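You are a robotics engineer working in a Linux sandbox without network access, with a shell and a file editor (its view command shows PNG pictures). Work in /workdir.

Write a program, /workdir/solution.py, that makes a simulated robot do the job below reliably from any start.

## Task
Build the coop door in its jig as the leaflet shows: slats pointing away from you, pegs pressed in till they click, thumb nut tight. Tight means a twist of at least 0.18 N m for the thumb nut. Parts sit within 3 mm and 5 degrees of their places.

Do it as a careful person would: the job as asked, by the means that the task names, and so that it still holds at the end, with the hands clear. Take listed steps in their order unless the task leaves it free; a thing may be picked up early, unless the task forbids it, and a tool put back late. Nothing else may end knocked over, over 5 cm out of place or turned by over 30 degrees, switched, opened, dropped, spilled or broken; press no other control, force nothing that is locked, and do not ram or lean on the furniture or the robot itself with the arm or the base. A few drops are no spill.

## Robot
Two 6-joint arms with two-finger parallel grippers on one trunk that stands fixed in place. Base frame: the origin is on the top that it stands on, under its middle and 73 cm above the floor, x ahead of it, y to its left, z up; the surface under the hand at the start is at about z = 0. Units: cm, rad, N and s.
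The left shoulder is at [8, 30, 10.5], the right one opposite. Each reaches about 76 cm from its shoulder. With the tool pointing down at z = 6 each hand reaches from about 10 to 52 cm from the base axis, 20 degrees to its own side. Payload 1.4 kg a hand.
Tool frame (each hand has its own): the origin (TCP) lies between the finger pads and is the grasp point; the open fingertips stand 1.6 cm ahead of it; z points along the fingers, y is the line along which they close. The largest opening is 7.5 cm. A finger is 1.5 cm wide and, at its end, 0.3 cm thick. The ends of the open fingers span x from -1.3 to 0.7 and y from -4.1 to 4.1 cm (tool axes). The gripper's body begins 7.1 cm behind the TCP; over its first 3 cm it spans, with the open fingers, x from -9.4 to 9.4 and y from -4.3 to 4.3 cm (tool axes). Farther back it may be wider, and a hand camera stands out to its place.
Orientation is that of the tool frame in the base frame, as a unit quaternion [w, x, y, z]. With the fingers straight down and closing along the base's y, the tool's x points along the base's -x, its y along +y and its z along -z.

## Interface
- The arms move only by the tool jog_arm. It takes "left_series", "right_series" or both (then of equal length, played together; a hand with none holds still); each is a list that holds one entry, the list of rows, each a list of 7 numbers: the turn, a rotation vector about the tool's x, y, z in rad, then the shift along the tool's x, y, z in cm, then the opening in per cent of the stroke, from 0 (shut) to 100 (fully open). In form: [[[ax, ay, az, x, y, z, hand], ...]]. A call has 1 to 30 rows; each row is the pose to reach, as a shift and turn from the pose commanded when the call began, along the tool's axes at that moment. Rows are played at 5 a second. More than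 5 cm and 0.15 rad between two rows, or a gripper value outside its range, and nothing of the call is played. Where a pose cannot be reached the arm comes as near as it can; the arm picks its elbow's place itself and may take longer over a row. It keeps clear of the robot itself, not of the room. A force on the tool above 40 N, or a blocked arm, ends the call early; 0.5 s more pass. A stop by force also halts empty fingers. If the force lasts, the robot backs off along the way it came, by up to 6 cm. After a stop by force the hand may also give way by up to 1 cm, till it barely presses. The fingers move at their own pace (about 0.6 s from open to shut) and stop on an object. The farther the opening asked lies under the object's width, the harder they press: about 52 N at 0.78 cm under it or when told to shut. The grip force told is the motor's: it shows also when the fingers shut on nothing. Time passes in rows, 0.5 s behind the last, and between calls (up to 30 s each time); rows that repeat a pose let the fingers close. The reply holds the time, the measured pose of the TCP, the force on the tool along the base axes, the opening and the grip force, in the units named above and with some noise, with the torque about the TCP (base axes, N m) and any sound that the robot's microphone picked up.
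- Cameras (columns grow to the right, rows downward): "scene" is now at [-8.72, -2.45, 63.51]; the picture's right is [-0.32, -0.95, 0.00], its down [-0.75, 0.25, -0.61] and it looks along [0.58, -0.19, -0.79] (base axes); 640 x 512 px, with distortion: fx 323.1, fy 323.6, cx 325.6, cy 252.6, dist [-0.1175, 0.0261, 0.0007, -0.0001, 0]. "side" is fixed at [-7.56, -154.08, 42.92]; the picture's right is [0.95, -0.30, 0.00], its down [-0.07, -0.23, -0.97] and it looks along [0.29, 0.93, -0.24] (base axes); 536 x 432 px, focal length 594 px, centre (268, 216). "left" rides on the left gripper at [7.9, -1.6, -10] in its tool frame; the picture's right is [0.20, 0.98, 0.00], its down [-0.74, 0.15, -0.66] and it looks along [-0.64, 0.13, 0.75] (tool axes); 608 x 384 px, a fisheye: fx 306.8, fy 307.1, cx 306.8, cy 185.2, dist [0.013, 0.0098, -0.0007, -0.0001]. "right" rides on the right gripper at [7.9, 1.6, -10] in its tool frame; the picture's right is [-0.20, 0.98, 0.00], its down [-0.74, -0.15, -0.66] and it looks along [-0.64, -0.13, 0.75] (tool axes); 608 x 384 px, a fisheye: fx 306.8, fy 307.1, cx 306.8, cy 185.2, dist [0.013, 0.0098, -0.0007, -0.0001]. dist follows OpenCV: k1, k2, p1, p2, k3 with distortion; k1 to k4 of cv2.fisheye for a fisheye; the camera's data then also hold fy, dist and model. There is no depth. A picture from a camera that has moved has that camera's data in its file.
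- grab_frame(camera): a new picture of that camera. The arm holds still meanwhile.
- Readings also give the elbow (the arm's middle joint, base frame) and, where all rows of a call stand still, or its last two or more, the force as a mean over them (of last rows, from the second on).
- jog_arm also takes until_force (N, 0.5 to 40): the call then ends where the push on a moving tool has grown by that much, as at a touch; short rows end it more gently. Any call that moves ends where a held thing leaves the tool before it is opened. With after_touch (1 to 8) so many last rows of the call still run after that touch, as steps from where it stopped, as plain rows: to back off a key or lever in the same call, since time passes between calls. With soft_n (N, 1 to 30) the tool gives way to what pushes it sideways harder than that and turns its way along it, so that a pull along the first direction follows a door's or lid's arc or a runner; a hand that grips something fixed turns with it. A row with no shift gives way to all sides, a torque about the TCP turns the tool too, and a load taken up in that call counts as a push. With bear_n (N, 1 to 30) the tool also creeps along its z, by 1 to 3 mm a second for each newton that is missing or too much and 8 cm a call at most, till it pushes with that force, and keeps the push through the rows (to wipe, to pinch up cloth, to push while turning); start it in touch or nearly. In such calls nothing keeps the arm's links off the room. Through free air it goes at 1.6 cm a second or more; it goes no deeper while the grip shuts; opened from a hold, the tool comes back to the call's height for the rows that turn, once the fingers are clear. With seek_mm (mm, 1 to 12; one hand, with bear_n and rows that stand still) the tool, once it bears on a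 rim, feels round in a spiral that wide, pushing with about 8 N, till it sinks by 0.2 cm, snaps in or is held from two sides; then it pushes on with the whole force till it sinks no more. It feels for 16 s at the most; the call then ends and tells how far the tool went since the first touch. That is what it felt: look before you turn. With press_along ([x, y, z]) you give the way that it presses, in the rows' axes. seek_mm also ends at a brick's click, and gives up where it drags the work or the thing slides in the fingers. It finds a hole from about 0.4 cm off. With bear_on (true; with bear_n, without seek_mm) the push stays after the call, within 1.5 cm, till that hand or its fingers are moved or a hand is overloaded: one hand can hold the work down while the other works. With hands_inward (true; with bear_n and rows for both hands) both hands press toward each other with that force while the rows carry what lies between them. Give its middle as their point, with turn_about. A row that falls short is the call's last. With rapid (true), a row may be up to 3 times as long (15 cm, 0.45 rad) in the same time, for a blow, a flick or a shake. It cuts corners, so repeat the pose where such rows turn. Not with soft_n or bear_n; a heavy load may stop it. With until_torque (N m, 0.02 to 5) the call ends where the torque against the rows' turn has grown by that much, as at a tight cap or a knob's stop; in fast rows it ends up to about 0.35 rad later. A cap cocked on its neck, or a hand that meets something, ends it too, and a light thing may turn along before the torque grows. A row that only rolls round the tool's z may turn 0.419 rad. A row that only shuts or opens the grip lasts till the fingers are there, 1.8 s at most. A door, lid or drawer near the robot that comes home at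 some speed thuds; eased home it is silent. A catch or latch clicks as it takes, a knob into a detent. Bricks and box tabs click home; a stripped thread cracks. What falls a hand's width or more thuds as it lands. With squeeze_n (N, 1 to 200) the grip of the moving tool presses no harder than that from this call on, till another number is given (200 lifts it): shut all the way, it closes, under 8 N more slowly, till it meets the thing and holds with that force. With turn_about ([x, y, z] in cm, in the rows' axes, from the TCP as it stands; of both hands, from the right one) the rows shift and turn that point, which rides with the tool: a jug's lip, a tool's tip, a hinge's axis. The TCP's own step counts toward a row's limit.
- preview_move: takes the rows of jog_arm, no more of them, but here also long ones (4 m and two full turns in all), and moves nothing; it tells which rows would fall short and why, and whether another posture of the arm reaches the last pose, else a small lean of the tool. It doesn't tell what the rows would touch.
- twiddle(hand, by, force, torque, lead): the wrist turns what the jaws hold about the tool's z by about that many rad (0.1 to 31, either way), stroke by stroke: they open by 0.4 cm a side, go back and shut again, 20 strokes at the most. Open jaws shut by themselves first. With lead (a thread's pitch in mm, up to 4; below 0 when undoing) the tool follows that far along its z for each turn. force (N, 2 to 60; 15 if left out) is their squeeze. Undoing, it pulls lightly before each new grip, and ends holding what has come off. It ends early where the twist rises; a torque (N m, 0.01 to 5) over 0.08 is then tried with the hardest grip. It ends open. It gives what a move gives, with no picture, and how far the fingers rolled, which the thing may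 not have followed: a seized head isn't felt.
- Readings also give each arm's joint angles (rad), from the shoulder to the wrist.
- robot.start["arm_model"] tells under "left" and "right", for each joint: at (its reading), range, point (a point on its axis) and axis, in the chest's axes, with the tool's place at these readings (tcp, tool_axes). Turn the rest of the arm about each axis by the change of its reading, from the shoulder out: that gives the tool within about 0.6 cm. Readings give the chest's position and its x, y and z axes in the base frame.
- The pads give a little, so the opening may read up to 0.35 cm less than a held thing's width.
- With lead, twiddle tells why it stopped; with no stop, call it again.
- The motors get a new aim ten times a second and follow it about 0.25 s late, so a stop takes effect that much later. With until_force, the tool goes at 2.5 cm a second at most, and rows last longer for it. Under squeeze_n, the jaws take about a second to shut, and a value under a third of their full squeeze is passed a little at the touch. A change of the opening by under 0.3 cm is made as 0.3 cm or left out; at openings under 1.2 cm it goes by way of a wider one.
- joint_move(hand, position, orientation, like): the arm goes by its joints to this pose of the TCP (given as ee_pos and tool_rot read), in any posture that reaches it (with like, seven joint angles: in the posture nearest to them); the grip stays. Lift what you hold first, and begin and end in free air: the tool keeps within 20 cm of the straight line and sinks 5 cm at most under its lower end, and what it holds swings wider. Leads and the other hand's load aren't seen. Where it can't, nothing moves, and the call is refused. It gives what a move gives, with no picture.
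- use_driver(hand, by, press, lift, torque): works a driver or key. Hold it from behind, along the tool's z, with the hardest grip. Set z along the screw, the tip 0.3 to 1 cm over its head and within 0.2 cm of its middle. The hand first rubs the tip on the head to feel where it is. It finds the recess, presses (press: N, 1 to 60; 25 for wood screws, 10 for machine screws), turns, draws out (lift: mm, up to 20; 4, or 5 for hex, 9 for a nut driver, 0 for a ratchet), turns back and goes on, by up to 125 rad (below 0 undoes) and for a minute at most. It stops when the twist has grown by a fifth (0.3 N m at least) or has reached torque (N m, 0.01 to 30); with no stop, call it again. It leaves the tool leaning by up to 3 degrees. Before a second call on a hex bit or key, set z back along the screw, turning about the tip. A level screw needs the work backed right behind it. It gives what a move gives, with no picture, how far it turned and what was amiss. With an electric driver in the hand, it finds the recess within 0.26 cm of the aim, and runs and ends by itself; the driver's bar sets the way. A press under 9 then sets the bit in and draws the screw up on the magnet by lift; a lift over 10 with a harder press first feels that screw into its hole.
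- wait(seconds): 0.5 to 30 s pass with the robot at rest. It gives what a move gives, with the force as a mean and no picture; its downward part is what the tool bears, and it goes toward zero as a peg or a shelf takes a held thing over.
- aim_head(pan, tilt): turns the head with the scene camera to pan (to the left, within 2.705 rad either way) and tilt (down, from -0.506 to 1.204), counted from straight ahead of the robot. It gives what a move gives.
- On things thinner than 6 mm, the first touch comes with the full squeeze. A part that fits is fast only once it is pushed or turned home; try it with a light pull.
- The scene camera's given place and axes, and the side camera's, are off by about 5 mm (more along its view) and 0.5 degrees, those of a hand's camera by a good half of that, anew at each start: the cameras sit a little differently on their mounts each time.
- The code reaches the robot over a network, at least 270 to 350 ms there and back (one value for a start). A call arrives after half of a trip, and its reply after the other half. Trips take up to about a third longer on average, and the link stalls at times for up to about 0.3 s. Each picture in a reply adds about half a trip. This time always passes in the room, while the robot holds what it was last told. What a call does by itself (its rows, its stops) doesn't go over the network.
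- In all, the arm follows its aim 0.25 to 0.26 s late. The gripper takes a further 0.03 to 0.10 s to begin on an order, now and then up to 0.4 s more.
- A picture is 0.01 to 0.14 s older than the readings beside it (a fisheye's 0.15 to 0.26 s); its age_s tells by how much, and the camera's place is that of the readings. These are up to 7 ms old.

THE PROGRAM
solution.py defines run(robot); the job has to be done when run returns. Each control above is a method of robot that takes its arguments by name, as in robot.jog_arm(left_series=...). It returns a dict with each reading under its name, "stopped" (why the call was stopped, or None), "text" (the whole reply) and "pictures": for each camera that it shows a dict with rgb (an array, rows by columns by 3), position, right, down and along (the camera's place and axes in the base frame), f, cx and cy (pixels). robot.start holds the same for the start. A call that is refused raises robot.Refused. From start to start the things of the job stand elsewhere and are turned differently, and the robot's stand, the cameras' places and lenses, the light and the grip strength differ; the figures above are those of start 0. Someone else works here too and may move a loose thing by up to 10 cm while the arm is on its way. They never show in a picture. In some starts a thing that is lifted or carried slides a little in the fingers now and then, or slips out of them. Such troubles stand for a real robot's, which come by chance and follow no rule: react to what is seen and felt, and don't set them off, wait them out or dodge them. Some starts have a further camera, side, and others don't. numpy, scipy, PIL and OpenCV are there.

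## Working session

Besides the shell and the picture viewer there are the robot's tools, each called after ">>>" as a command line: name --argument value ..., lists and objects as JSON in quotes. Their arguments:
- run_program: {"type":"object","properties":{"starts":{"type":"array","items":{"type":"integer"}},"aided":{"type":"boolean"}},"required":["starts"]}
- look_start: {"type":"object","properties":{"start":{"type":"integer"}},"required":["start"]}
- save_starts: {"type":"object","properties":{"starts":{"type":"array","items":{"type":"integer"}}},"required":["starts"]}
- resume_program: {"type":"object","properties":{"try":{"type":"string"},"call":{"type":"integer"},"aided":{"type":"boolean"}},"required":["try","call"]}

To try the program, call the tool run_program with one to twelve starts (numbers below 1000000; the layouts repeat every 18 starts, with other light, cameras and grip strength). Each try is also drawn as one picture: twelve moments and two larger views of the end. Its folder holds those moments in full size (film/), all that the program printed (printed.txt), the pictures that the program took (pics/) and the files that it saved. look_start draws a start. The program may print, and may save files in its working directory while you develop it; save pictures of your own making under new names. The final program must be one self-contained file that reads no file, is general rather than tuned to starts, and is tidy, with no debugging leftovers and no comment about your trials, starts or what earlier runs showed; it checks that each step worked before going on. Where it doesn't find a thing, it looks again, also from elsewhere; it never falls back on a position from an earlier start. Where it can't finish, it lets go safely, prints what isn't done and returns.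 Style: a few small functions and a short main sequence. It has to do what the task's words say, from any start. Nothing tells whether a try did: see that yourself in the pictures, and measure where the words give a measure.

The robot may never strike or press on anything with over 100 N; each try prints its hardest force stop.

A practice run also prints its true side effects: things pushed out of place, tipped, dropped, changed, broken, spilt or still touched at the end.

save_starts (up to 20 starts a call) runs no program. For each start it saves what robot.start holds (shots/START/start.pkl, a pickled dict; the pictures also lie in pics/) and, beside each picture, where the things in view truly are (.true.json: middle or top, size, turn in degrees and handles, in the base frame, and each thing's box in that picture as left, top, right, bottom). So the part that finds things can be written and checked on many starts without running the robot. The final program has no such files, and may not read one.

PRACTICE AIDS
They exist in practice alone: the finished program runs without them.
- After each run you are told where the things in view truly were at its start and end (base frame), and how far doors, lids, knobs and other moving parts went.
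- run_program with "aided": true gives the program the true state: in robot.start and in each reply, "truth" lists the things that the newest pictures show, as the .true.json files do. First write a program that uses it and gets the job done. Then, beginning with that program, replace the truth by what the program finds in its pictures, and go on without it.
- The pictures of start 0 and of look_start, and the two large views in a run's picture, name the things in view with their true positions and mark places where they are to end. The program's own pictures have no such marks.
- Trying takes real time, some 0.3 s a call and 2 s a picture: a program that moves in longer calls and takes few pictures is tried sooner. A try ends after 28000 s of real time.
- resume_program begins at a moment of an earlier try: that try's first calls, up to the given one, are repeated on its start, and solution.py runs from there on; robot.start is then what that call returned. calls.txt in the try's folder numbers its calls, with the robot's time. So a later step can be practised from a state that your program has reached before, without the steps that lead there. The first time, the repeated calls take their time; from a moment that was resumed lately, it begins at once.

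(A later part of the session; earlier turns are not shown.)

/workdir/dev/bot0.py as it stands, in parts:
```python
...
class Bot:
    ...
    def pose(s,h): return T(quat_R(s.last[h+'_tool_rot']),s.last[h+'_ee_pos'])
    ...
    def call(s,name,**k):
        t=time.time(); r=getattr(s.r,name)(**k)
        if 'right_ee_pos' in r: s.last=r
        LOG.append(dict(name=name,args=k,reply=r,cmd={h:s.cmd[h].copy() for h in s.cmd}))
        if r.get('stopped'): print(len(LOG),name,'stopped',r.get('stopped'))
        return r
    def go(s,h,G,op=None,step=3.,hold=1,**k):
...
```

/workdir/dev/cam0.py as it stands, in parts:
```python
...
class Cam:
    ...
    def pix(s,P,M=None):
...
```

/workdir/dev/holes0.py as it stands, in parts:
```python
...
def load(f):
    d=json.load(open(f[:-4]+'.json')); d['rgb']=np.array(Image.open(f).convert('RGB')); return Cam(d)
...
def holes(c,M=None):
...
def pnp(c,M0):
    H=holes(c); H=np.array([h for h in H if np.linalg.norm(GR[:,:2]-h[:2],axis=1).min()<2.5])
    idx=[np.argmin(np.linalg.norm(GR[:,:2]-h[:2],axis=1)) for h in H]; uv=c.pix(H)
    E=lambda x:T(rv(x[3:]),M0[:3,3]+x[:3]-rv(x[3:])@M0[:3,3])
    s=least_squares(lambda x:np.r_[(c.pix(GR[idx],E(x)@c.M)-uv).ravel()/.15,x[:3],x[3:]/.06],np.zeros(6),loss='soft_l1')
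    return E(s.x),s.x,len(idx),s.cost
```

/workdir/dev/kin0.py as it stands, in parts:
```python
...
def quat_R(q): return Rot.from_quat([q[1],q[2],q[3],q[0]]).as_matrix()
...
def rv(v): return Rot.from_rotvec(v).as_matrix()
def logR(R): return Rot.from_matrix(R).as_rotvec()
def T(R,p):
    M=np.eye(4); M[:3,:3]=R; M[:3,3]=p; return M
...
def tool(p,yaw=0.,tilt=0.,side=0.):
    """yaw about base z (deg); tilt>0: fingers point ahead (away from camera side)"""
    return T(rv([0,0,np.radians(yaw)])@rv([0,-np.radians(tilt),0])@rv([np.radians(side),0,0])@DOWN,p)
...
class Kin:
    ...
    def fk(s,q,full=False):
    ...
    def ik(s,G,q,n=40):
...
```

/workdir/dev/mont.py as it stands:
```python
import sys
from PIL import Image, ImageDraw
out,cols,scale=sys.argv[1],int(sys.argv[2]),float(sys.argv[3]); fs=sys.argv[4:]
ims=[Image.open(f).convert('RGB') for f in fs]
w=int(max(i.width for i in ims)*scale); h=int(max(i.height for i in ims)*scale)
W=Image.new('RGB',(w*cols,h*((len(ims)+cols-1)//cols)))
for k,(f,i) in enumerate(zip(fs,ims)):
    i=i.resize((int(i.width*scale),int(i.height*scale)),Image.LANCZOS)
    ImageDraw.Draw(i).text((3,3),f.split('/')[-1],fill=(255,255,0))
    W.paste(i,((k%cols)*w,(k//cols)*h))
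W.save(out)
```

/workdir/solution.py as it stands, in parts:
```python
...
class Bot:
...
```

View /workdir/tmp/a.png

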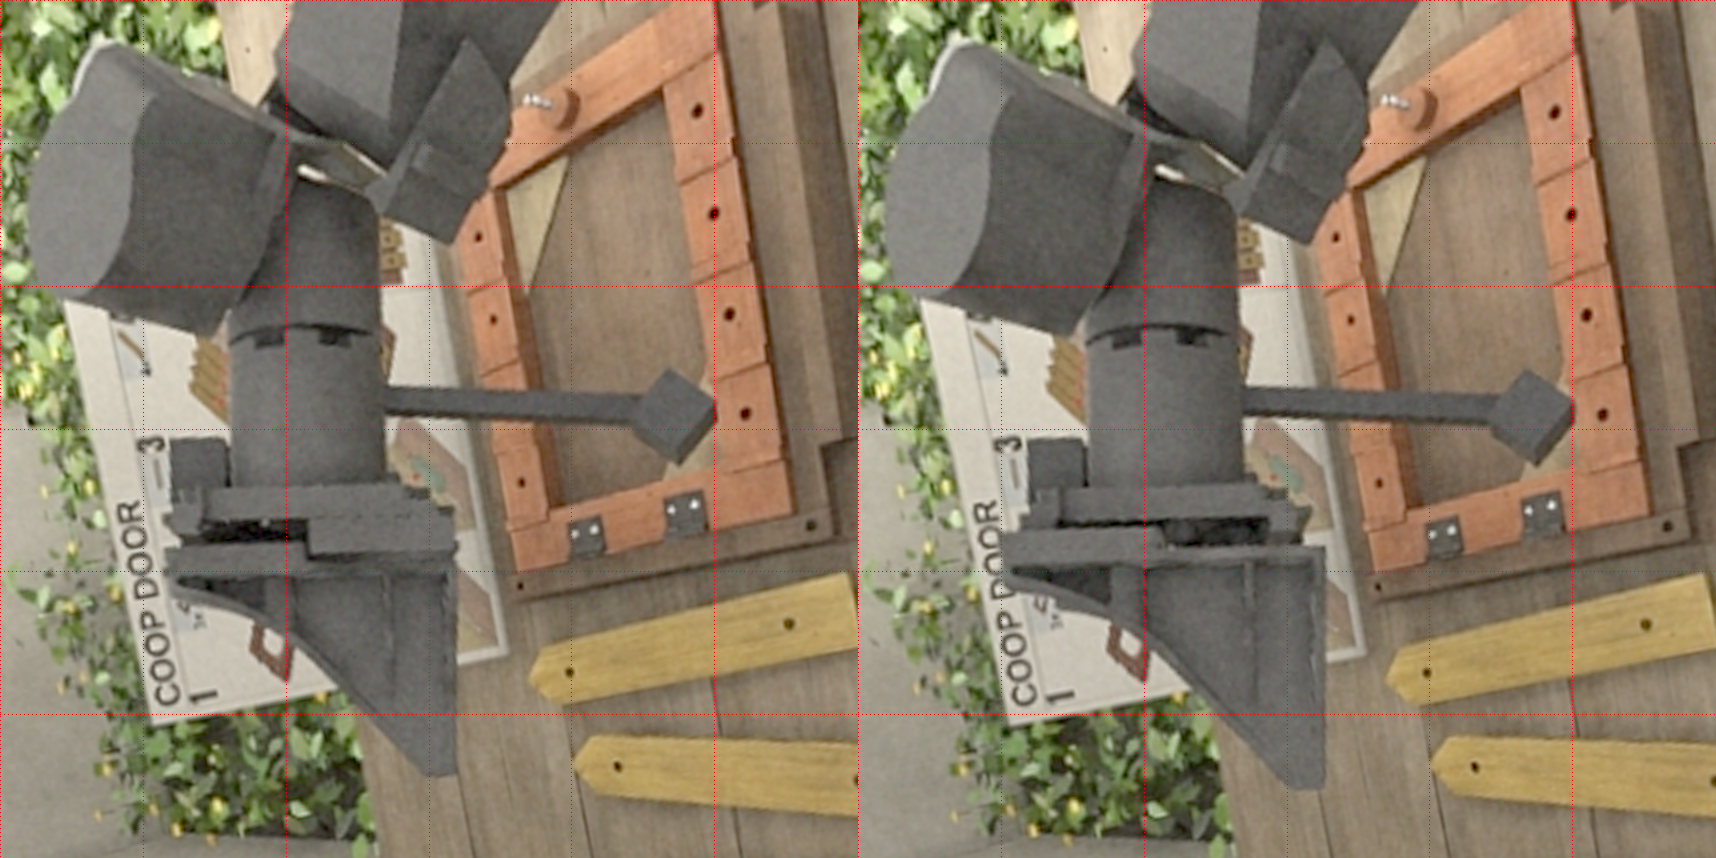

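View /workdir/tmp/b.png

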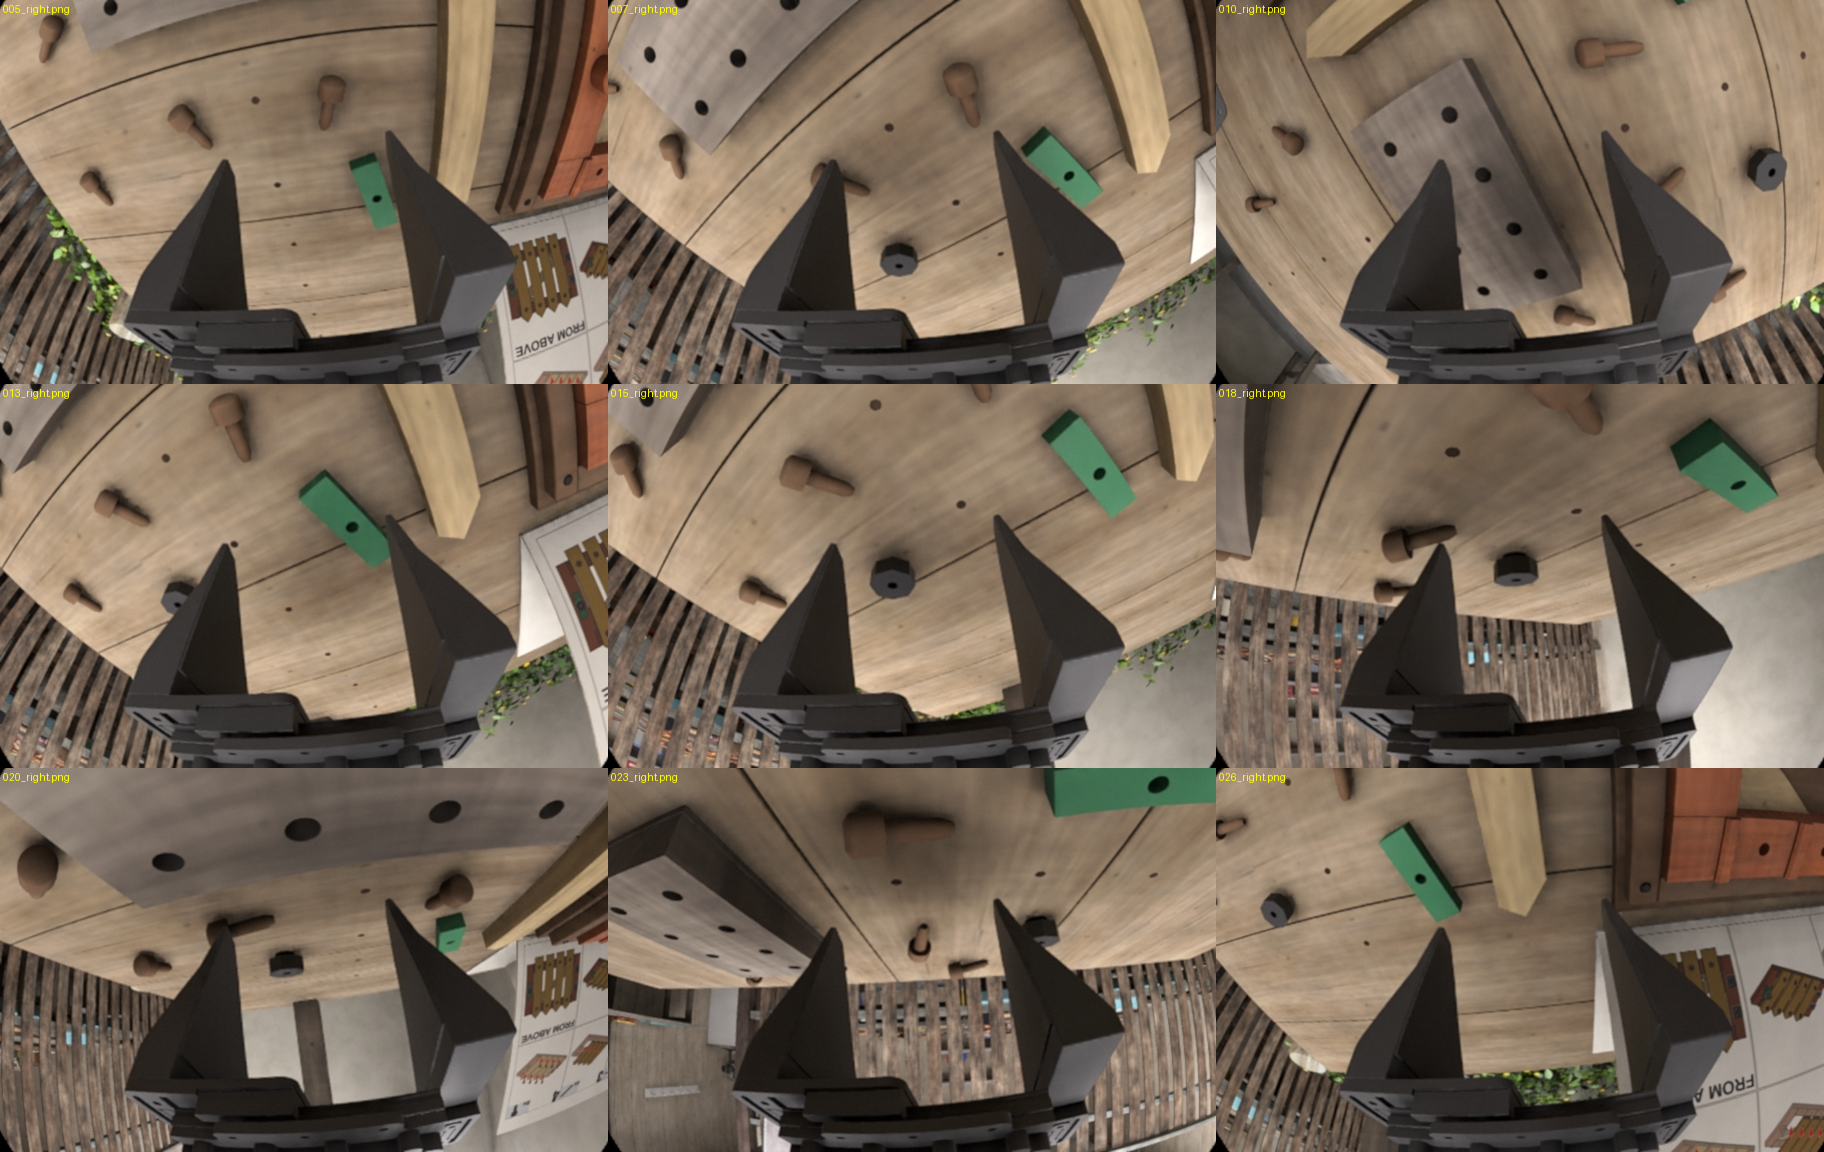

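```bash
cd /workdir
cat > dev/x4.py <<'EOF'
def main(robot,b):
    K=Kin(robot.start,'right'); rng=np.random.default_rng(1)
    c0=Cam(robot.start['pictures']['right']); X=np.linalg.inv(b.pose('right'))@c0.M
    GR=np.array([[37+sx*9.5,-19+(k-1.5)*6.2,3.4] for sx in(-1,1) for k in range(4)])
    dark=cv2.dilate((c0.rgb.max(2)<85).astype(np.uint8),np.ones((9,9)))
    b.go('right',tool([28,-35,15],0,10)); n=0; q=b.q('right')
    while n<48:
        G=tool([rng.uniform(16,45),rng.uniform(-42,2),rng.uniform(11,24)],rng.uniform(-100,120),rng.uniform(-25,50),rng.uniform(-20,20))
        uv=c0.pix(GR,G@X); ok=(uv[:,0]>40)&(uv[:,0]<570)&(uv[:,1]>10)&(uv[:,1]<300)
        ok&=dark[np.clip(uv[:,1].astype(int),0,383),np.clip(uv[:,0].astype(int),0,607)]==0
        if ok[:4].sum()<2 or ok[4:].sum()<2 or ok.sum()<5: continue
        if (G@X)[2,3]<17: continue
        A=b.cmd['right']; D=np.linalg.inv(A)@G; good=True; qq=q
        for t in np.linspace(.1,1,8):
            M=A@T(rv(logR(D[:3,:3])*t),D[:3,3]*t); qq,e=K.ik(M,qq,15)
            pts=np.array([[-9.4,4.5,-5],[-9.4,-4.5,-5],[9.8,1.6,-10],[0,4,1.6],[0,-4,1.6],[-14,0,-17]])@M[:3,:3].T+M[:3,3]
            if e>.05 or pts[:,2].min()<9.5 or (pts[:,0]>49+.4*pts[:,2]).any() or np.hypot(*(pts[:,:2]-[6,-30]).T).min()<14 or np.hypot(*pts[:,:2].T).min()<14: good=False;break
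        if not good: continue
        q=qq; n+=1
        b.go('right',G,hold=4,step=4); b.call('grab_frame',camera='right')
EOF
cat dev/kin0.py dev/cam0.py dev/bot0.py dev/x4.py > solution.py
```

```text
(no output)
```

>>> run_program --starts '[5,7,10]' --aided true

```text
start 5: the simulator could not run this start; take another

start 7: the simulator could not run this start; take another

start 10: the simulator could not run this start; take another
```

```bash
cd /workdir; ls runs; ls runs/006* 2>/dev/null | head -30; python3 -c "import ast;ast.parse(open('solution.py').read());print('ok')"
```

```text
002_start2
003_start2
004_start0
004_start5
005_start0
006_start10
006_start5
006_start7
runs/006_start10:
pics
printed.txt
solution.py

runs/006_start5:
pics
printed.txt
solution.py

runs/006_start7:
pics
printed.txt
solution.py
ok
```

```bash
cd /workdir; for d in runs/006*; do echo $d; ls $d/pics | wc -l; cat $d/printed.txt | head; done
```

```text
runs/006_start10
8
runs/006_start5
8
runs/006_start7
8
```

```bash
cd /workdir; cat > tmp/fake.py <<'EOF'
exec(open('solution.py').read())
class R:
    def __init__(s,n): s.start=pickle.load(open(f'shots/{n}/start.pkl','rb')); s.t=time.time(); s.n=0
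    def jog_arm(s,**k): s.n+=1; return s.start
    def grab_frame(s,**k): s.n+=1; return {}
for n in(5,7,10):
    r=R(n); main(r,Bot(r)); print(n,r.n,time.time()-r.t,flush=True)
EOF
timeout 200 python3 tmp/fake.py; echo rc $?
```

```text
rc 124
```

```bash
cd /workdir; cat > dev/gen4.py <<'EOF'
import sys; sys.path.insert(0,'/workdir/dev')
from kin0 import *; from cam0 import *
st=pickle.load(open('shots/5/start.pkl','rb'))
K=Kin(st,'right'); rng=np.random.default_rng(1)
c0=Cam(st['pictures']['right']); X=np.linalg.inv(T(quat_R(st['right_tool_rot']),st['right_ee_pos']))@c0.M
GR=np.array([[37+sx*9.5,-19+(k-1.5)*6.2,3.4] for sx in(-1,1) for k in range(4)])
dark=cv2.dilate(cv2.morphologyEx((c0.rgb.max(2)<75).astype(np.uint8),cv2.MORPH_OPEN,np.ones((7,7))),np.ones((9,9)))
A=tool([32,-30,15],0,5); q,_=K.ik(A,K.at); out=[]
for it in range(200000):
    a=[round(v,1) for v in(rng.uniform(16,45),rng.uniform(-42,2),rng.uniform(11,24),rng.uniform(-100,120),rng.uniform(-25,50),rng.uniform(-20,20))]
    G=tool(a[:3],*a[3:])
    uv=c0.pix(GR,G@X); ok=(uv[:,0]>40)&(uv[:,0]<570)&(uv[:,1]>10)&(uv[:,1]<300)
    ok&=dark[np.clip(uv[:,1].astype(int),0,383),np.clip(uv[:,0].astype(int),0,607)]==0
    if ok[:4].sum()<2 or ok[4:].sum()<2 or ok.sum()<5 or (G@X)[2,3]<17: continue
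    D=np.linalg.inv(A)@G; good=True; qq=q
    for t in np.linspace(.1,1,8):
        M=A@T(rv(logR(D[:3,:3])*t),D[:3,3]*t)
        pts=np.array([[-9.4,4.5,-5],[-9.4,-4.5,-5],[9.8,1.6,-10],[0,4,1.6],[0,-4,1.6],[-14,0,-17]])@M[:3,:3].T+M[:3,3]
        if pts[:,2].min()<9.5 or (pts[:,0]>49+.4*pts[:,2]).any() or np.hypot(*(pts[:,:2]-[6,-30]).T).min()<12 or np.hypot(*pts[:,:2].T).min()<12: good=False;break
        qq,e=K.ik(M,qq,15)
        if e>.05: good=False;break
    if not good: continue
    q=qq; A=G; out.append([float(v) for v in a])
    if len(out)==48: break
print(it,len(out),np.min(out,0),np.max(out,0))
open('dev/x4.py','w').write('POSES=%r\n'%out+'''def main(robot,b):
    b.go('right',tool([32,-30,15],0,5))
    for a in POSES:
        b.go('right',tool(a[:3],*a[3:]),hold=4,step=4); b.call('grab_frame',camera='right')
''')
EOF
timeout 400 python3 dev/gen4.py; cat dev/kin0.py dev/bot0.py dev/x4.py > solution.py; timeout 60 python3 tmp/fake.py
```

```text
1149 48 [ 18.2 -40.5  11.3 -78.4 -22.9 -19. ] [ 44.9   0.5  23.3 119.8  44.3  19.7]
5 97 0.009001731872558594
7 97 0.008641958236694336
10 97 0.008751392364501953
```

>>> run_program --starts '[23,7,10]' --aided true

```text
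start 23: the program ran to its end; ended at 200 s after 97 calls; force stops 0; side effects: none; picture: runs/007_start23/film.png
truly, at the start (base frame, cm): pointed brace middle [30.3, -42.2, 0.8], turned 2.0 degrees; pointed slat middle [37.2, 4.8, 0.6], turned -81.0 degrees; pointed slat middle [37.6, 14.3, 0.6], turned -92.0 degrees; pointed slat middle [27.4, 23.8, 0.6], turned -94.0 degrees; pointed slat middle [39.6, 35.8, 0.6], turned 97.0 degrees; turn button middle [39.9, -54.7, 0.6], turned 134.0 degrees; wooden peg middle [57.3, -39.5, 0.7], turned 64.0 degrees; wooden peg middle [7.2, -44.3, 0.7], turned -104.0 degrees; wooden peg middle [10.6, -52.9, 0.7], turned 89.0 degrees; wooden peg middle [47.7, -56.2, 0.7], turned -142.0 degrees; wooden peg middle [18.5, -51.0, 0.7], turned -131.0 degrees; wooden peg middle [12.8, -59.1, 0.7], turned -82.0 degrees; wooden peg middle [29.6, -70.1, 0.7], turned 109.0 degrees; wooden peg middle [16.0, -65.0, 0.7], turned -96.0 degrees; thumb nut middle [36.7, -69.9, 0.8], turned -64.0 degrees; door frame middle [37.0, -19.0, 4.3], turned -90.0 degrees
truly, at the end (base frame, cm): pointed brace middle [30.3, -42.2, 0.8], turned 2.0 degrees; pointed slat middle [37.2, 4.8, 0.6], turned -81.0 degrees; pointed slat middle [37.6, 14.3, 0.6], turned -92.0 degrees; pointed slat middle [27.4, 23.8, 0.6], turned -94.0 degrees; pointed slat middle [39.6, 35.8, 0.6], turned 97.0 degrees; turn button middle [39.9, -54.7, 0.6], turned 134.0 degrees; wooden peg middle [57.3, -39.5, 0.7], turned 64.0 degrees; wooden peg middle [7.2, -44.3, 0.7], turned -104.0 degrees; wooden peg middle [10.6, -52.9, 0.7], turned 89.0 degrees; wooden peg middle [18.5, -51.0, 0.7], turned -131.0 degrees; wooden peg middle [12.8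, -59.1, 0.7], turned -82.0 degrees; wooden peg middle [29.6, -70.1, 0.7], turned 109.0 degrees; wooden peg middle [16.0, -65.0, 0.7], turned -96.0 degrees; thumb nut middle [36.7, -69.9, 0.8], turned -64.0 degrees; door frame middle [37.0, -19.0, 4.3], turned -90.0 degrees; leaflet middle [63.5, -11.5, 13.3], turned -90.0 degrees

start 7: the program ran to its end; ended at 202 s after 97 calls; force stops 0; side effects: none; picture: runs/007_start7/film.png
truly, at the start (base frame, cm): pointed brace middle [37.3, -43.9, 0.8], turned 3.0 degrees; pointed slat middle [34.1, 6.5, 0.6], turned -88.0 degrees; pointed slat middle [39.1, 13.8, 0.6], turned -90.0 degrees; pointed slat middle [37.1, 21.3, 0.6], turned -92.0 degrees; pointed slat middle [47.1, 30.1, 0.6], turned 93.0 degrees; turn button middle [14.3, -42.8, 0.6], turned -94.0 degrees; wooden peg middle [37.3, -57.2, 0.7], turned 29.0 degrees; wooden peg middle [36.7, -73.7, 0.7], turned 164.0 degrees; wooden peg middle [42.7, -68.6, 0.7], turned -22.0 degrees; wooden peg middle [28.3, -38.4, 0.6], turned -56.0 degrees; wooden peg middle [50.2, -58.6, 0.7], turned 127.0 degrees; wooden peg middle [5.4, -54.2, 0.7], turned 140.0 degrees; wooden peg middle [45.2, -50.1, 0.7], turned 34.0 degrees; wooden peg middle [15.2, -55.0, 0.7], turned -76.0 degrees; thumb nut middle [42.6, -55.5, 0.8], turned 179.0 degrees; peg block middle [28.0, -57.5, 1.1], turned -90.0 degrees
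truly, at the end (base frame, cm): pointed brace middle [37.3, -43.9, 0.8], turned 3.0 degrees; pointed slat middle [34.1, 6.5, 0.6], turned -88.0 degrees; pointed slat middle [39.1, 13.8, 0.6], turned -90.0 degrees; pointed slat middle [37.1, 21.3, 0.6], turned -92.0 degrees; pointed slat middle [47.1, 30.1, 0.6], turned 93.0 degrees; turn button middle [14.3, -42.8, 0.6], turned -94.0 degrees; wooden peg middle [37.3, -57.2, 0.7], turned 29.0 degrees; wooden peg middle [36.7, -73.7, 0.7], turned 164.0 degrees; wooden peg middle [42.7, -68.6, 0.7], turned -22.0 degrees; wooden peg middle [28.3, -38.4, 0.6], turned -56.0 degrees; wooden peg middle [50.2, -58.6, 0.7], turned 127.0 degrees; wooden peg middle [5.4, -54.2, 0.7], turned 140.0 degrees; wooden peg middle [45.2, -50.1, 0.7], turned 34.0 degrees; wooden peg middle [15.2, -55.0, 0.7], turned -76.0 degrees; thumb nut middle [42.6, -55.5, 0.8], turned 179.0 degrees; door frame middle [37.0, -19.0, 4.3], turned -90.0 degrees

start 10: the program ran to its end; ended at 202 s after 97 calls; force stops 0; side effects: none; picture: runs/007_start10/film.png
truly, at the start (base frame, cm): pointed brace middle [38.2, -44.2, 0.8], turned 1.0 degrees; pointed slat middle [35.7, 4.7, 0.6], turned -93.0 degrees; pointed slat middle [36.4, 13.4, 0.6], turned -89.0 degrees; pointed slat middle [33.4, 22.1, 0.6], turned -91.0 degrees; pointed slat middle [47.1, 33.4, 0.6], turned 81.0 degrees; turn button middle [13.5, -41.6, 0.6], turned 147.0 degrees; wooden peg middle [39.3, -38.5, 0.7], turned 159.0 degrees; wooden peg middle [44.3, -51.7, 0.7], turned 75.0 degrees; wooden peg middle [47.3, -39.3, 0.7], turned 126.0 degrees; wooden peg middle [31.1, -68.8, 0.7], turned -147.0 degrees; wooden peg middle [19.7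, -57.5, 0.7], turned 102.0 degrees; wooden peg middle [36.1, -51.7, 0.7], turned -13.0 degrees; wooden peg middle [37.2, -63.7, 0.7], turned -44.0 degrees; wooden peg middle [14.2, -56.9, 0.7], turned 64.0 degrees; thumb nut middle [25.0, -75.2, 0.8], turned 83.0 degrees; peg block middle [28.0, -57.5, 1.1], turned -90.0 degrees
truly, at the end (base frame, cm): pointed brace middle [38.2, -44.2, 0.8], turned 1.0 degrees; pointed slat middle [35.7, 4.7, 0.6], turned -93.0 degrees; pointed slat middle [36.4, 13.4, 0.6], turned -89.0 degrees; pointed slat middle [33.4, 22.1, 0.6], turned -91.0 degrees; pointed slat middle [47.1, 33.4, 0.6], turned 81.0 degrees; turn button middle [13.5, -41.6, 0.6], turned 147.0 degrees; wooden peg middle [39.3, -38.5, 0.7], turned 159.0 degrees; wooden peg middle [44.3, -51.7, 0.7], turned 75.0 degrees; wooden peg middle [47.3, -39.3, 0.7], turned 126.0 degrees; wooden peg middle [31.1, -68.8, 0.7], turned -147.0 degrees; wooden peg middle [19.7, -57.5, 0.7], turned 102.0 degrees; wooden peg middle [36.1, -51.7, 0.7], turned -13.0 degrees; wooden peg middle [37.2, -63.7, 0.7], turned -44.0 degrees; wooden peg middle [14.2, -56.9, 0.7], turned 64.0 degrees; thumb nut middle [25.0, -75.2, 0.8], turned 83.0 degrees; door frame middle [37.0, -19.0, 4.3], turned -90.0 degrees
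```

```bash
cd /workdir; cat > dev/a6.py <<'EOF'
import sys,glob; sys.path.insert(0,'/workdir/dev')
from holes0 import *
np.set_printoptions(suppress=True,linewidth=200,precision=3)
ALL={}
for run in('007_start23','007_start7','007_start10'):
    D=pickle.load(open(f'runs/{run}/log.pkl','rb')); st=D['start']; K=Kin(st,'right')
    X=np.linalg.inv(T(quat_R(st['right_tool_rot']),st['right_ee_pos']))@Cam(st['pictures']['right']).M
    V=[]; qp=K.at; q=K.at
    for e in D['log']:
        r=e['reply']
        if 'right_ee_pos' in r: qp=q; q=np.array(r['right_joint angles'])[J]; F=np.r_[r['right_wrist_force'],r['right_ft_torque']]; cp=globals().get('cm',e['cmd']['right']); cm=e['cmd']['right']
        else:
            c=Cam(r['pictures']['right']); M=c.M@np.linalg.inv(X); qq,_=K.ik(M,q)
            try:
                H=holes(c); H=np.array([h for h in H if np.linalg.norm(GR[:,:2]-h[:2],axis=1).min()<2.5])
                idx=np.array([np.argmin(np.linalg.norm(GR[:,:2]-h[:2],axis=1)) for h in H]); uv=c.pix(H)
                E,x,n,cost=pnp(c,M)
            except Exception as ex: print('fail',ex); continue
            ok=np.linalg.norm(c.pix(GR[idx],E@c.M)-uv,axis=1)<1
            Dd=np.linalg.inv(cp)@cm; qb,_=K.ik(cp@T(rv(logR(Dd[:3,:3])*.9),Dd[:3,3]*.9),qq); qc,_=K.ik(cm,qq)
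            c.rgb=None; V.append(dict(c=c,q=qq,qr=q,idx=idx[ok],uv=uv[ok],x=x,dirn=qc-qb,qc=qc,F=F))
    ALL[run]=(st['arm_model'],st['chest position'],X,V)
    xs=np.array([v['x'] for v in V]); print(run,len(V),[len(v['idx']) for v in V]); print(xs.mean(0)*[1,1,1,57,57,57],xs.std(0)*[1,1,1,57,57,57]); print('q pic - q reply',np.std([v['q']-v['qr'] for v in V],0)*1000,X[:3,3])
pickle.dump(ALL,open('tmp/cal.pkl','wb'))
EOF
python3 dev/a6.py
```

```text
007_start23 48 [6, 7, 6, 6, 7, 7, 4, 6, 6, 7, 7, 4, 7, 7, 7, 5, 7, 7, 8, 7, 5, 7, 6, 6, 5, 8, 7, 7, 8, 7, 8, 7, 6, 7, 5, 8, 7, 7, 5, 4, 7, 4, 4, 5, 8, 7, 6, 6]
[-0.241 -0.312 -0.098 -0.27   1.033  1.922] [0.291 0.269 0.204 0.891 0.466 0.213]
q pic - q reply [1.168 1.495 1.695 1.472 1.786 1.279] [  7.909   1.643 -10.13 ]
007_start7 48 [5, 7, 7, 6, 4, 4, 2, 5, 4, 5, 6, 6, 7, 6, 5, 5, 6, 4, 6, 5, 5, 7, 3, 6, 2, 8, 7, 3, 8, 4, 6, 7, 6, 6, 3, 7, 7, 7, 5, 4, 3, 6, 7, 5, 7, 6, 5, 6]
[-0.113 -0.247 -0.326 -0.125  0.168 -0.668] [0.534 0.854 0.221 1.773 1.256 1.892]
q pic - q reply [1.384 1.73  2.203 1.423 0.912 1.443] [  7.869   1.653 -10.155]
fail operands could not be broadcast together with shapes (0,) (3,) 
fail operands could not be broadcast together with shapes (0,) (3,) 
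fail operands could not be broadcast together with shapes (0,) (3,) 
fail operands could not be broadcast together with shapes (0,) (3,) 
fail operands could not be broadcast together with shapes (0,) (3,) 
fail operands could not be broadcast together with shapes (0,) (3,) 
fail operands could not be broadcast together with shapes (0,) (3,) 
007_start10 41 [4, 4, 5, 1, 2, 4, 2, 1, 5, 4, 3, 3, 7, 4, 5, 2, 3, 6, 4, 5, 4, 7, 6, 8, 3, 1, 3, 2, 5, 2, 3, 7, 6, 5, 4, 3, 5, 4, 5, 4, 4]
[-0.095 -0.446 -0.4   -2.793  1.297  0.335] [1.155 0.799 0.728 2.211 4.078 0.94 ]
q pic - q reply [2.057 2.34  2.575 1.395 1.025 2.169] [  7.906   1.552 -10.128]
```

```bash
cd /workdir; python3 dev/mont.py tmp/a.png 5 .6 $(for i in $(seq 0 17); do echo shots/$i/pics/000_right.png; done) $(ls runs/007_start10/pics/*_right.png | sed -n '2,3p')
```

```text
(no output)
```

View /workdir/tmp/a.png

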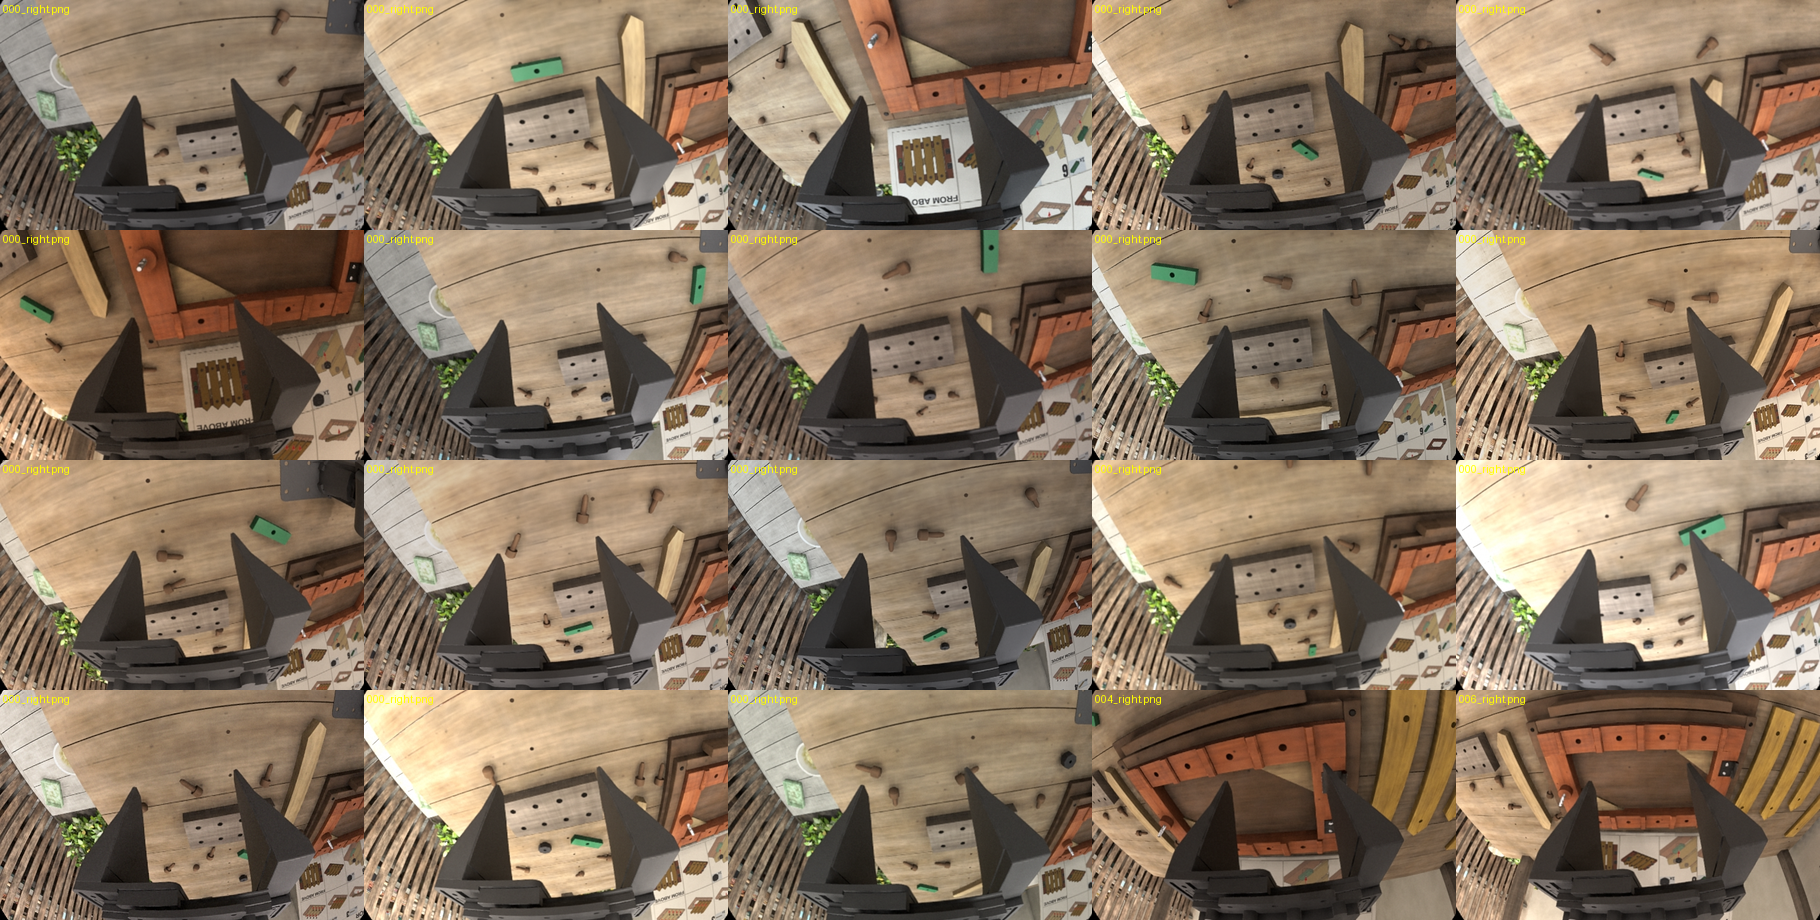

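```bash
cd /workdir; cat > dev/a7.py <<'EOF'
import sys,glob; sys.path.insert(0,'/workdir/dev')
from holes0 import *
np.set_printoptions(suppress=True,linewidth=200,precision=2)
def grav(K,q):
    M,Jc,P,A=K.fk(q,True)
    pts=[((P[1]+P[2])/2,1.3,1),((P[2]+P[3])/2,.9,2),(P[4],.47,3),(P[5]-2*A[5],.37,4),((M@[-4,0,-8,1])[:3],.75,5)]
    return np.array([sum(A[i]@np.cross(p-P[i],[0,0,-.0981*m]) for p,m,k in pts if k>=i) for i in range(6)])
def match(H):
    best=None
    for h in H:
        for g in GR:
            d=(g-h)[:2]
            if np.linalg.norm(d)>4.5: continue
            D=np.linalg.norm(H[:,None,:2]+d-GR[None,:,:2],axis=2); sc=(np.minimum(D.min(1),2.2)).sum()+.1*np.linalg.norm(d)
            if best is None or sc<best[0]: best=(sc,D)
    D=best[1]; ok=D.min(1)<2.2
    return D.argmin(1)[ok],H[ok]
def holes2(c,M):
    S=T(np.eye(3),[0,0,0]); out=[]
    for d in([0,0,0],[2.5,2.5,0],[-2.5,-2.5,0],[2.5,-2.5,0],[-2.5,2.5,0]):
        for h in holes(c,T(np.eye(3),d)@M):
            h=h-d
            if all(np.linalg.norm(h-o)>.5 for o in out): out.append(h)
    return np.array(out)
def campose(K,X,v,x):
    return K.fk(v['q']+x[:6]+x[6:12]*v['g'])@X@T(rv(x[15:18]),x[12:15])
SIG=np.r_[[.03]*6,[.003,.003,.003,.02,.02,.02],[.3]*3,[.006]*3]
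if __name__=='__main__':
  A0=pickle.load(open('tmp/cal.pkl','rb')); OUT={}
  for run in A0:
    D=pickle.load(open(f'runs/{run}/log.pkl','rb')); st=D['start']; K=Kin(st,'right'); X=A0[run][2]
    V=[]; cm=None
    for e in D['log']:
        r=e['reply']
        if 'right_ee_pos' in r: q=np.array(r['right_joint angles'])[J]; F=np.r_[r['right_wrist_force'],r['right_ft_torque']]; cp=cm; cm=e['cmd']['right']
        else:
            c=Cam(r['pictures']['right']); qq,_=K.ik(c.M@np.linalg.inv(X),q)
            Dd=np.linalg.inv(cp)@cm; qb,_=K.ik(cp@T(rv(logR(Dd[:3,:3])*.9),Dd[:3,3]*.9),qq); qc,_=K.ik(cm,qq)
            V.append(dict(c=c,q=qq,qr=q,dirn=qc-qb,qc=qc,F=F,g=grav(K,qq)))
    x=np.zeros(18)
    for it in range(3):
        for v in V:
            M=campose(K,X,v,x); H=holes2(v['c'],M) if it==0 else holes(v['c'],M)
            try: v['idx'],H=match(H); v['uv']=v['c'].pix(H,M)
            except Exception: v['idx']=np.zeros(0,int); v['uv']=np.zeros((0,2))
        f=lambda x:np.concatenate([(v['c'].pix(GR[v['idx']],campose(K,X,v,x))-v['uv']).ravel() for v in V]+[x/SIG*2])
        s=least_squares(f,x,loss='soft_l1',f_scale=2,x_scale=SIG,max_nfev=15); x=s.x
    print(run,'rms',np.median(np.abs(s.fun)),[len(v['idx']) for v in V]); print('off',np.degrees(x[:6]),'comp',np.degrees(x[6:12]),'mount',x[12:15],np.degrees(x[15:]))
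    for v in V: v['c'].rgb=None
    OUT[run]=(K,X,V,x)
  pickle.dump(OUT,open('tmp/cal2.pkl','wb'))
EOF
time python3 dev/a7.py; python3 -c "import matplotlib; print(matplotlib.__version__)"
```

```text
007_start23 rms 0.7640072187531217 [6, 7, 6, 6, 7, 7, 5, 6, 7, 7, 7, 4, 7, 7, 6, 6, 7, 7, 8, 7, 5, 7, 6, 6, 5, 8, 7, 8, 8, 7, 8, 7, 6, 7, 6, 8, 7, 7, 5, 4, 7, 7, 4, 5, 8, 7, 6, 6]
off [-0.62  1.58 -2.16  1.55 -0.91 -2.32] comp [ 0.   -0.07  0.13  0.51  0.64  0.15] mount [-0.22 -0.33 -0.32] [-0.23  0.16  0.12]
007_start7 rms 0.6816292132854613 [5, 7, 7, 6, 4, 4, 2, 5, 4, 5, 6, 6, 6, 6, 5, 5, 6, 4, 5, 5, 5, 7, 3, 6, 3, 8, 7, 4, 8, 4, 6, 7, 6, 6, 3, 7, 6, 7, 5, 4, 4, 6, 7, 5, 7, 6, 6, 6]
off [-0.23  0.87 -0.69  0.8   0.13  0.99] comp [-0.   -0.03 -0.02  0.5   0.44  0.23] mount [-0.03 -0.14  0.12] [-0.27  0.05  0.1 ]
007_start10 rms 1.9953682836048188 [6, 7, 6, 6, 6, 7, 3, 7, 8, 5, 6, 5, 8, 6, 6, 7, 5, 6, 6, 7, 6, 7, 6, 7, 5, 8, 7, 7, 8, 7, 8, 7, 6, 7, 7, 8, 6, 7, 6, 5, 7, 6, 6, 5, 8, 7, 6, 6]
off [-0.39  6.14 -9.26  5.96  2.32 -0.64] comp [ 0.   -0.36  0.67  0.51 -0.14  0.05] mount [-0.05 -0.27  0.31] [-0.35  0.39  0.26]
real	1m49.710s
user	1m52.002s
sys	0m6.242s
Traceback (most recent call last):
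  File "<string>", line 1, in <module>
    import matplotlib; print(matplotlib.__version__)
    ^^^^^^^^^^^^^^^^^
ModuleNotFoundError: No module named 'matplotlib'
```

```bash
cd /workdir; cat > dev/a8.py <<'EOF'
import sys,glob; sys.path.insert(0,'/workdir/dev')
from a7 import *
OUT=pickle.load(open('tmp/cal2.pkl','rb'))
def TT(w,p):
    M=np.zeros(w.shape[:-1]+(4,4)); M[...,:3,:3]=Rot.from_rotvec(w).as_matrix(); M[...,:3,3]=p; M[...,3,3]=1; return M
def fkv(K,Q,geo=None):
    M=np.eye(4)[None]
    for i in range(6):
        if geo is not None:
            R=rv(geo[i,3:]); M=M@T(R,K.pt[i]-R@K.pt[i]+geo[i,:3])
        A=TT((Q[:,i]-K.at[i])[:,None]*K.ax[i],0); A[:,:3,3]=K.pt[i]-A[:,:3,:3]@K.pt[i]; M=M@A
    return M@K.T0
PAR={'off':[.03]*6,'comp':[1e-6,.003,.003,.02,.02,.02],'mount':[.3]*3+[.006]*3,'play':[.003]*6,'gsign':[.005]*6,'scale':[.02]*6,'quad':[.02]*6,'base':[.5,.5,.5,.03,.03,.03],'geo':([.2]*3+[.01]*3)*5,'intr':[3,3,3],'err':[.3]*6}
def fit(run,use,verbose=True):
    K,X,V,x0=OUT[run]; Q=np.array([v['q'] for v in V]); G=np.array([v['g'] for v in V]); Dn=np.array([v['dirn'] for v in V]); Qc=np.array([v['qc'] for v in V])
    vi=np.concatenate([[i]*len(v['idx']) for i,v in enumerate(V)]).astype(int); P=np.concatenate([GR[v['idx']] for v in V]); uv=np.concatenate([v['uv'] for v in V]); c=V[0]['c']
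    sig=np.concatenate([PAR[k] for k in use]); cut=np.cumsum([len(PAR[k]) for k in use])[:-1]
    def un(x):
        p={k:np.zeros(len(PAR[k])) for k in PAR}; p.update(zip(use,np.split(x*sig,cut))); return p
    def poses(p):
        d=Q-Q.mean(0)
        q=Q+p['off']+p['comp']*G-p['play']*np.tanh(Dn/.002)+p['gsign']*np.tanh(G/.03)+p['scale']*d+p['quad']*d*d+p['err']*(Q-Qc)
        return fkv(K,q,np.r_[p['base'],p['geo']].reshape(6,6))@X@T(rv(p['mount'][3:]),p['mount'][:3])
    def f(x):
        p=un(x); M=poses(p)[vi]; L=np.einsum('nji,nj->ni',M[:,:3,:3],P-M[:,:3,3]); u=c.pix(L,np.eye(4))
        return np.r_[(u+p['intr'][:2]+(u-c.c)*p['intr'][2]/300-uv).ravel()/.5,x]
    s=least_squares(f,np.zeros(len(sig)),loss='soft_l1',max_nfev=40); r=s.fun[:uv.size]*.5
    print(run,use,'med %.2f p90 %.2f'%(np.median(np.abs(r)),np.percentile(np.abs(r),90)))
    if verbose:
        for k,v in un(s.x).items():
            if k in use and k!='geo': print('    ',k,np.degrees(v) if k not in('mount','base','intr','err') else np.r_[v[:3],np.degrees(v[3:])] if k!='err' else v)
    return un(s.x),poses(un(s.x))
if __name__=='__main__':
  B=['off','comp','mount']
  for run in OUT:
    for ex in([],['base'],['play'],['gsign'],['scale'],['scale','quad'],['base','geo'],['intr']): fit(run,B+ex,False)
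    fit(run,B+['base','play','gsign','scale','quad'])
EOF
time python3 dev/a8.py
```

```text
007_start23 ['off', 'comp', 'mount'] med 0.71 p90 2.04
007_start23 ['off', 'comp', 'mount', 'base'] med 0.35 p90 0.97
007_start23 ['off', 'comp', 'mount', 'play'] med 0.60 p90 1.56
007_start23 ['off', 'comp', 'mount', 'gsign'] med 0.65 p90 2.01
007_start23 ['off', 'comp', 'mount', 'scale'] med 0.55 p90 1.47
007_start23 ['off', 'comp', 'mount', 'scale', 'quad'] med 0.49 p90 1.37
007_start23 ['off', 'comp', 'mount', 'base', 'geo'] med 0.36 p90 0.89
007_start23 ['off', 'comp', 'mount', 'intr'] med 0.72 p90 1.95
007_start23 ['off', 'comp', 'mount', 'base', 'play', 'gsign', 'scale', 'quad'] med 0.24 p90 0.60
     off [-0.13  0.09  0.23  0.58 -0.98 -2.1 ]
     comp [ 0.   -0.    0.08  0.63  0.54  0.06]
     mount [-0.17 -0.16 -0.4  -0.09  0.11  0.07]
     play [0.13 0.05 0.02 0.   0.06 0.04]
     gsign [-0.    0.    0.01  0.09  0.06  0.14]
     scale [ 0.13  0.53  0.04  0.21 -0.03  0.01]
     quad [ 0.15 -0.26  0.14 -1.06 -0.11  0.  ]
     base [ 0.65  0.   -0.02 -0.04 -0.46 -0.13]
007_start7 ['off', 'comp', 'mount'] med 0.64 p90 1.87
007_start7 ['off', 'comp', 'mount', 'base'] med 0.34 p90 0.99
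007_start7 ['off', 'comp', 'mount', 'play'] med 0.54 p90 1.42
007_start7 ['off', 'comp', 'mount', 'gsign'] med 0.63 p90 1.83
007_start7 ['off', 'comp', 'mount', 'scale'] med 0.54 p90 1.43
007_start7 ['off', 'comp', 'mount', 'scale', 'quad'] med 0.49 p90 1.33
007_start7 ['off', 'comp', 'mount', 'base', 'geo'] med 0.33 p90 0.88
007_start7 ['off', 'comp', 'mount', 'intr'] med 0.64 p90 1.77
007_start7 ['off', 'comp', 'mount', 'base', 'play', 'gsign', 'scale', 'quad'] med 0.24 p90 0.66
     off [ 0.07  1.03 -0.09  0.18  0.01  1.28]
     comp [-0.    0.02  0.08  0.58  0.01  0.05]
     mount [ 0.04 -0.06  0.2  -0.1  -0.    0.04]
     play [ 0.11  0.03  0.01 -0.    0.05  0.06]
     gsign [-0.    0.02 -0.    0.14  0.09  0.09]
     scale [ 0.06  0.28  0.04  0.2  -0.4  -0.02]
     quad [ 0.12 -0.19  0.13 -1.04 -0.13 -0.01]
     base [ 0.4  -0.12 -0.08  0.   -1.46  0.07]
007_start10 ['off', 'comp', 'mount'] med 1.94 p90 5.59
007_start10 ['off', 'comp', 'mount', 'base'] med 0.46 p90 1.09
007_start10 ['off', 'comp', 'mount', 'play'] med 1.82 p90 5.07
007_start10 ['off', 'comp', 'mount', 'gsign'] med 1.83 p90 5.44
007_start10 ['off', 'comp', 'mount', 'scale'] med 1.04 p90 3.35
007_start10 ['off', 'comp', 'mount', 'scale', 'quad'] med 0.94 p90 3.09
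007_start10 ['off', 'comp', 'mount', 'base', 'geo'] med 0.41 p90 1.02
007_start10 ['off', 'comp', 'mount', 'intr'] med 1.91 p90 5.29
007_start10 ['off', 'comp', 'mount', 'base', 'play', 'gsign', 'scale', 'quad'] med 0.37 p90 0.89
     off [ 0.11  0.43  0.73  3.84  2.29 -0.29]
     comp [ 0.   -0.04  0.03  0.67  0.24 -0.01]
     mount [ 0.02  0.3  -0.16 -0.06  0.23  0.16]
     play [0.09 0.07 0.02 0.01 0.07 0.04]
     gsign [-0.    0.01  0.02  0.03  0.05 -0.02]
     scale [ 0.16  0.66 -0.05  0.06 -0.22 -0.02]
     quad [-0.07  0.65 -0.3  -0.75  0.07 -0.  ]
     base [ 2.1   0.52 -0.44  0.18 -1.02  0.11]
real	0m3.836s
user	0m7.333s
sys	0m0.088s
```

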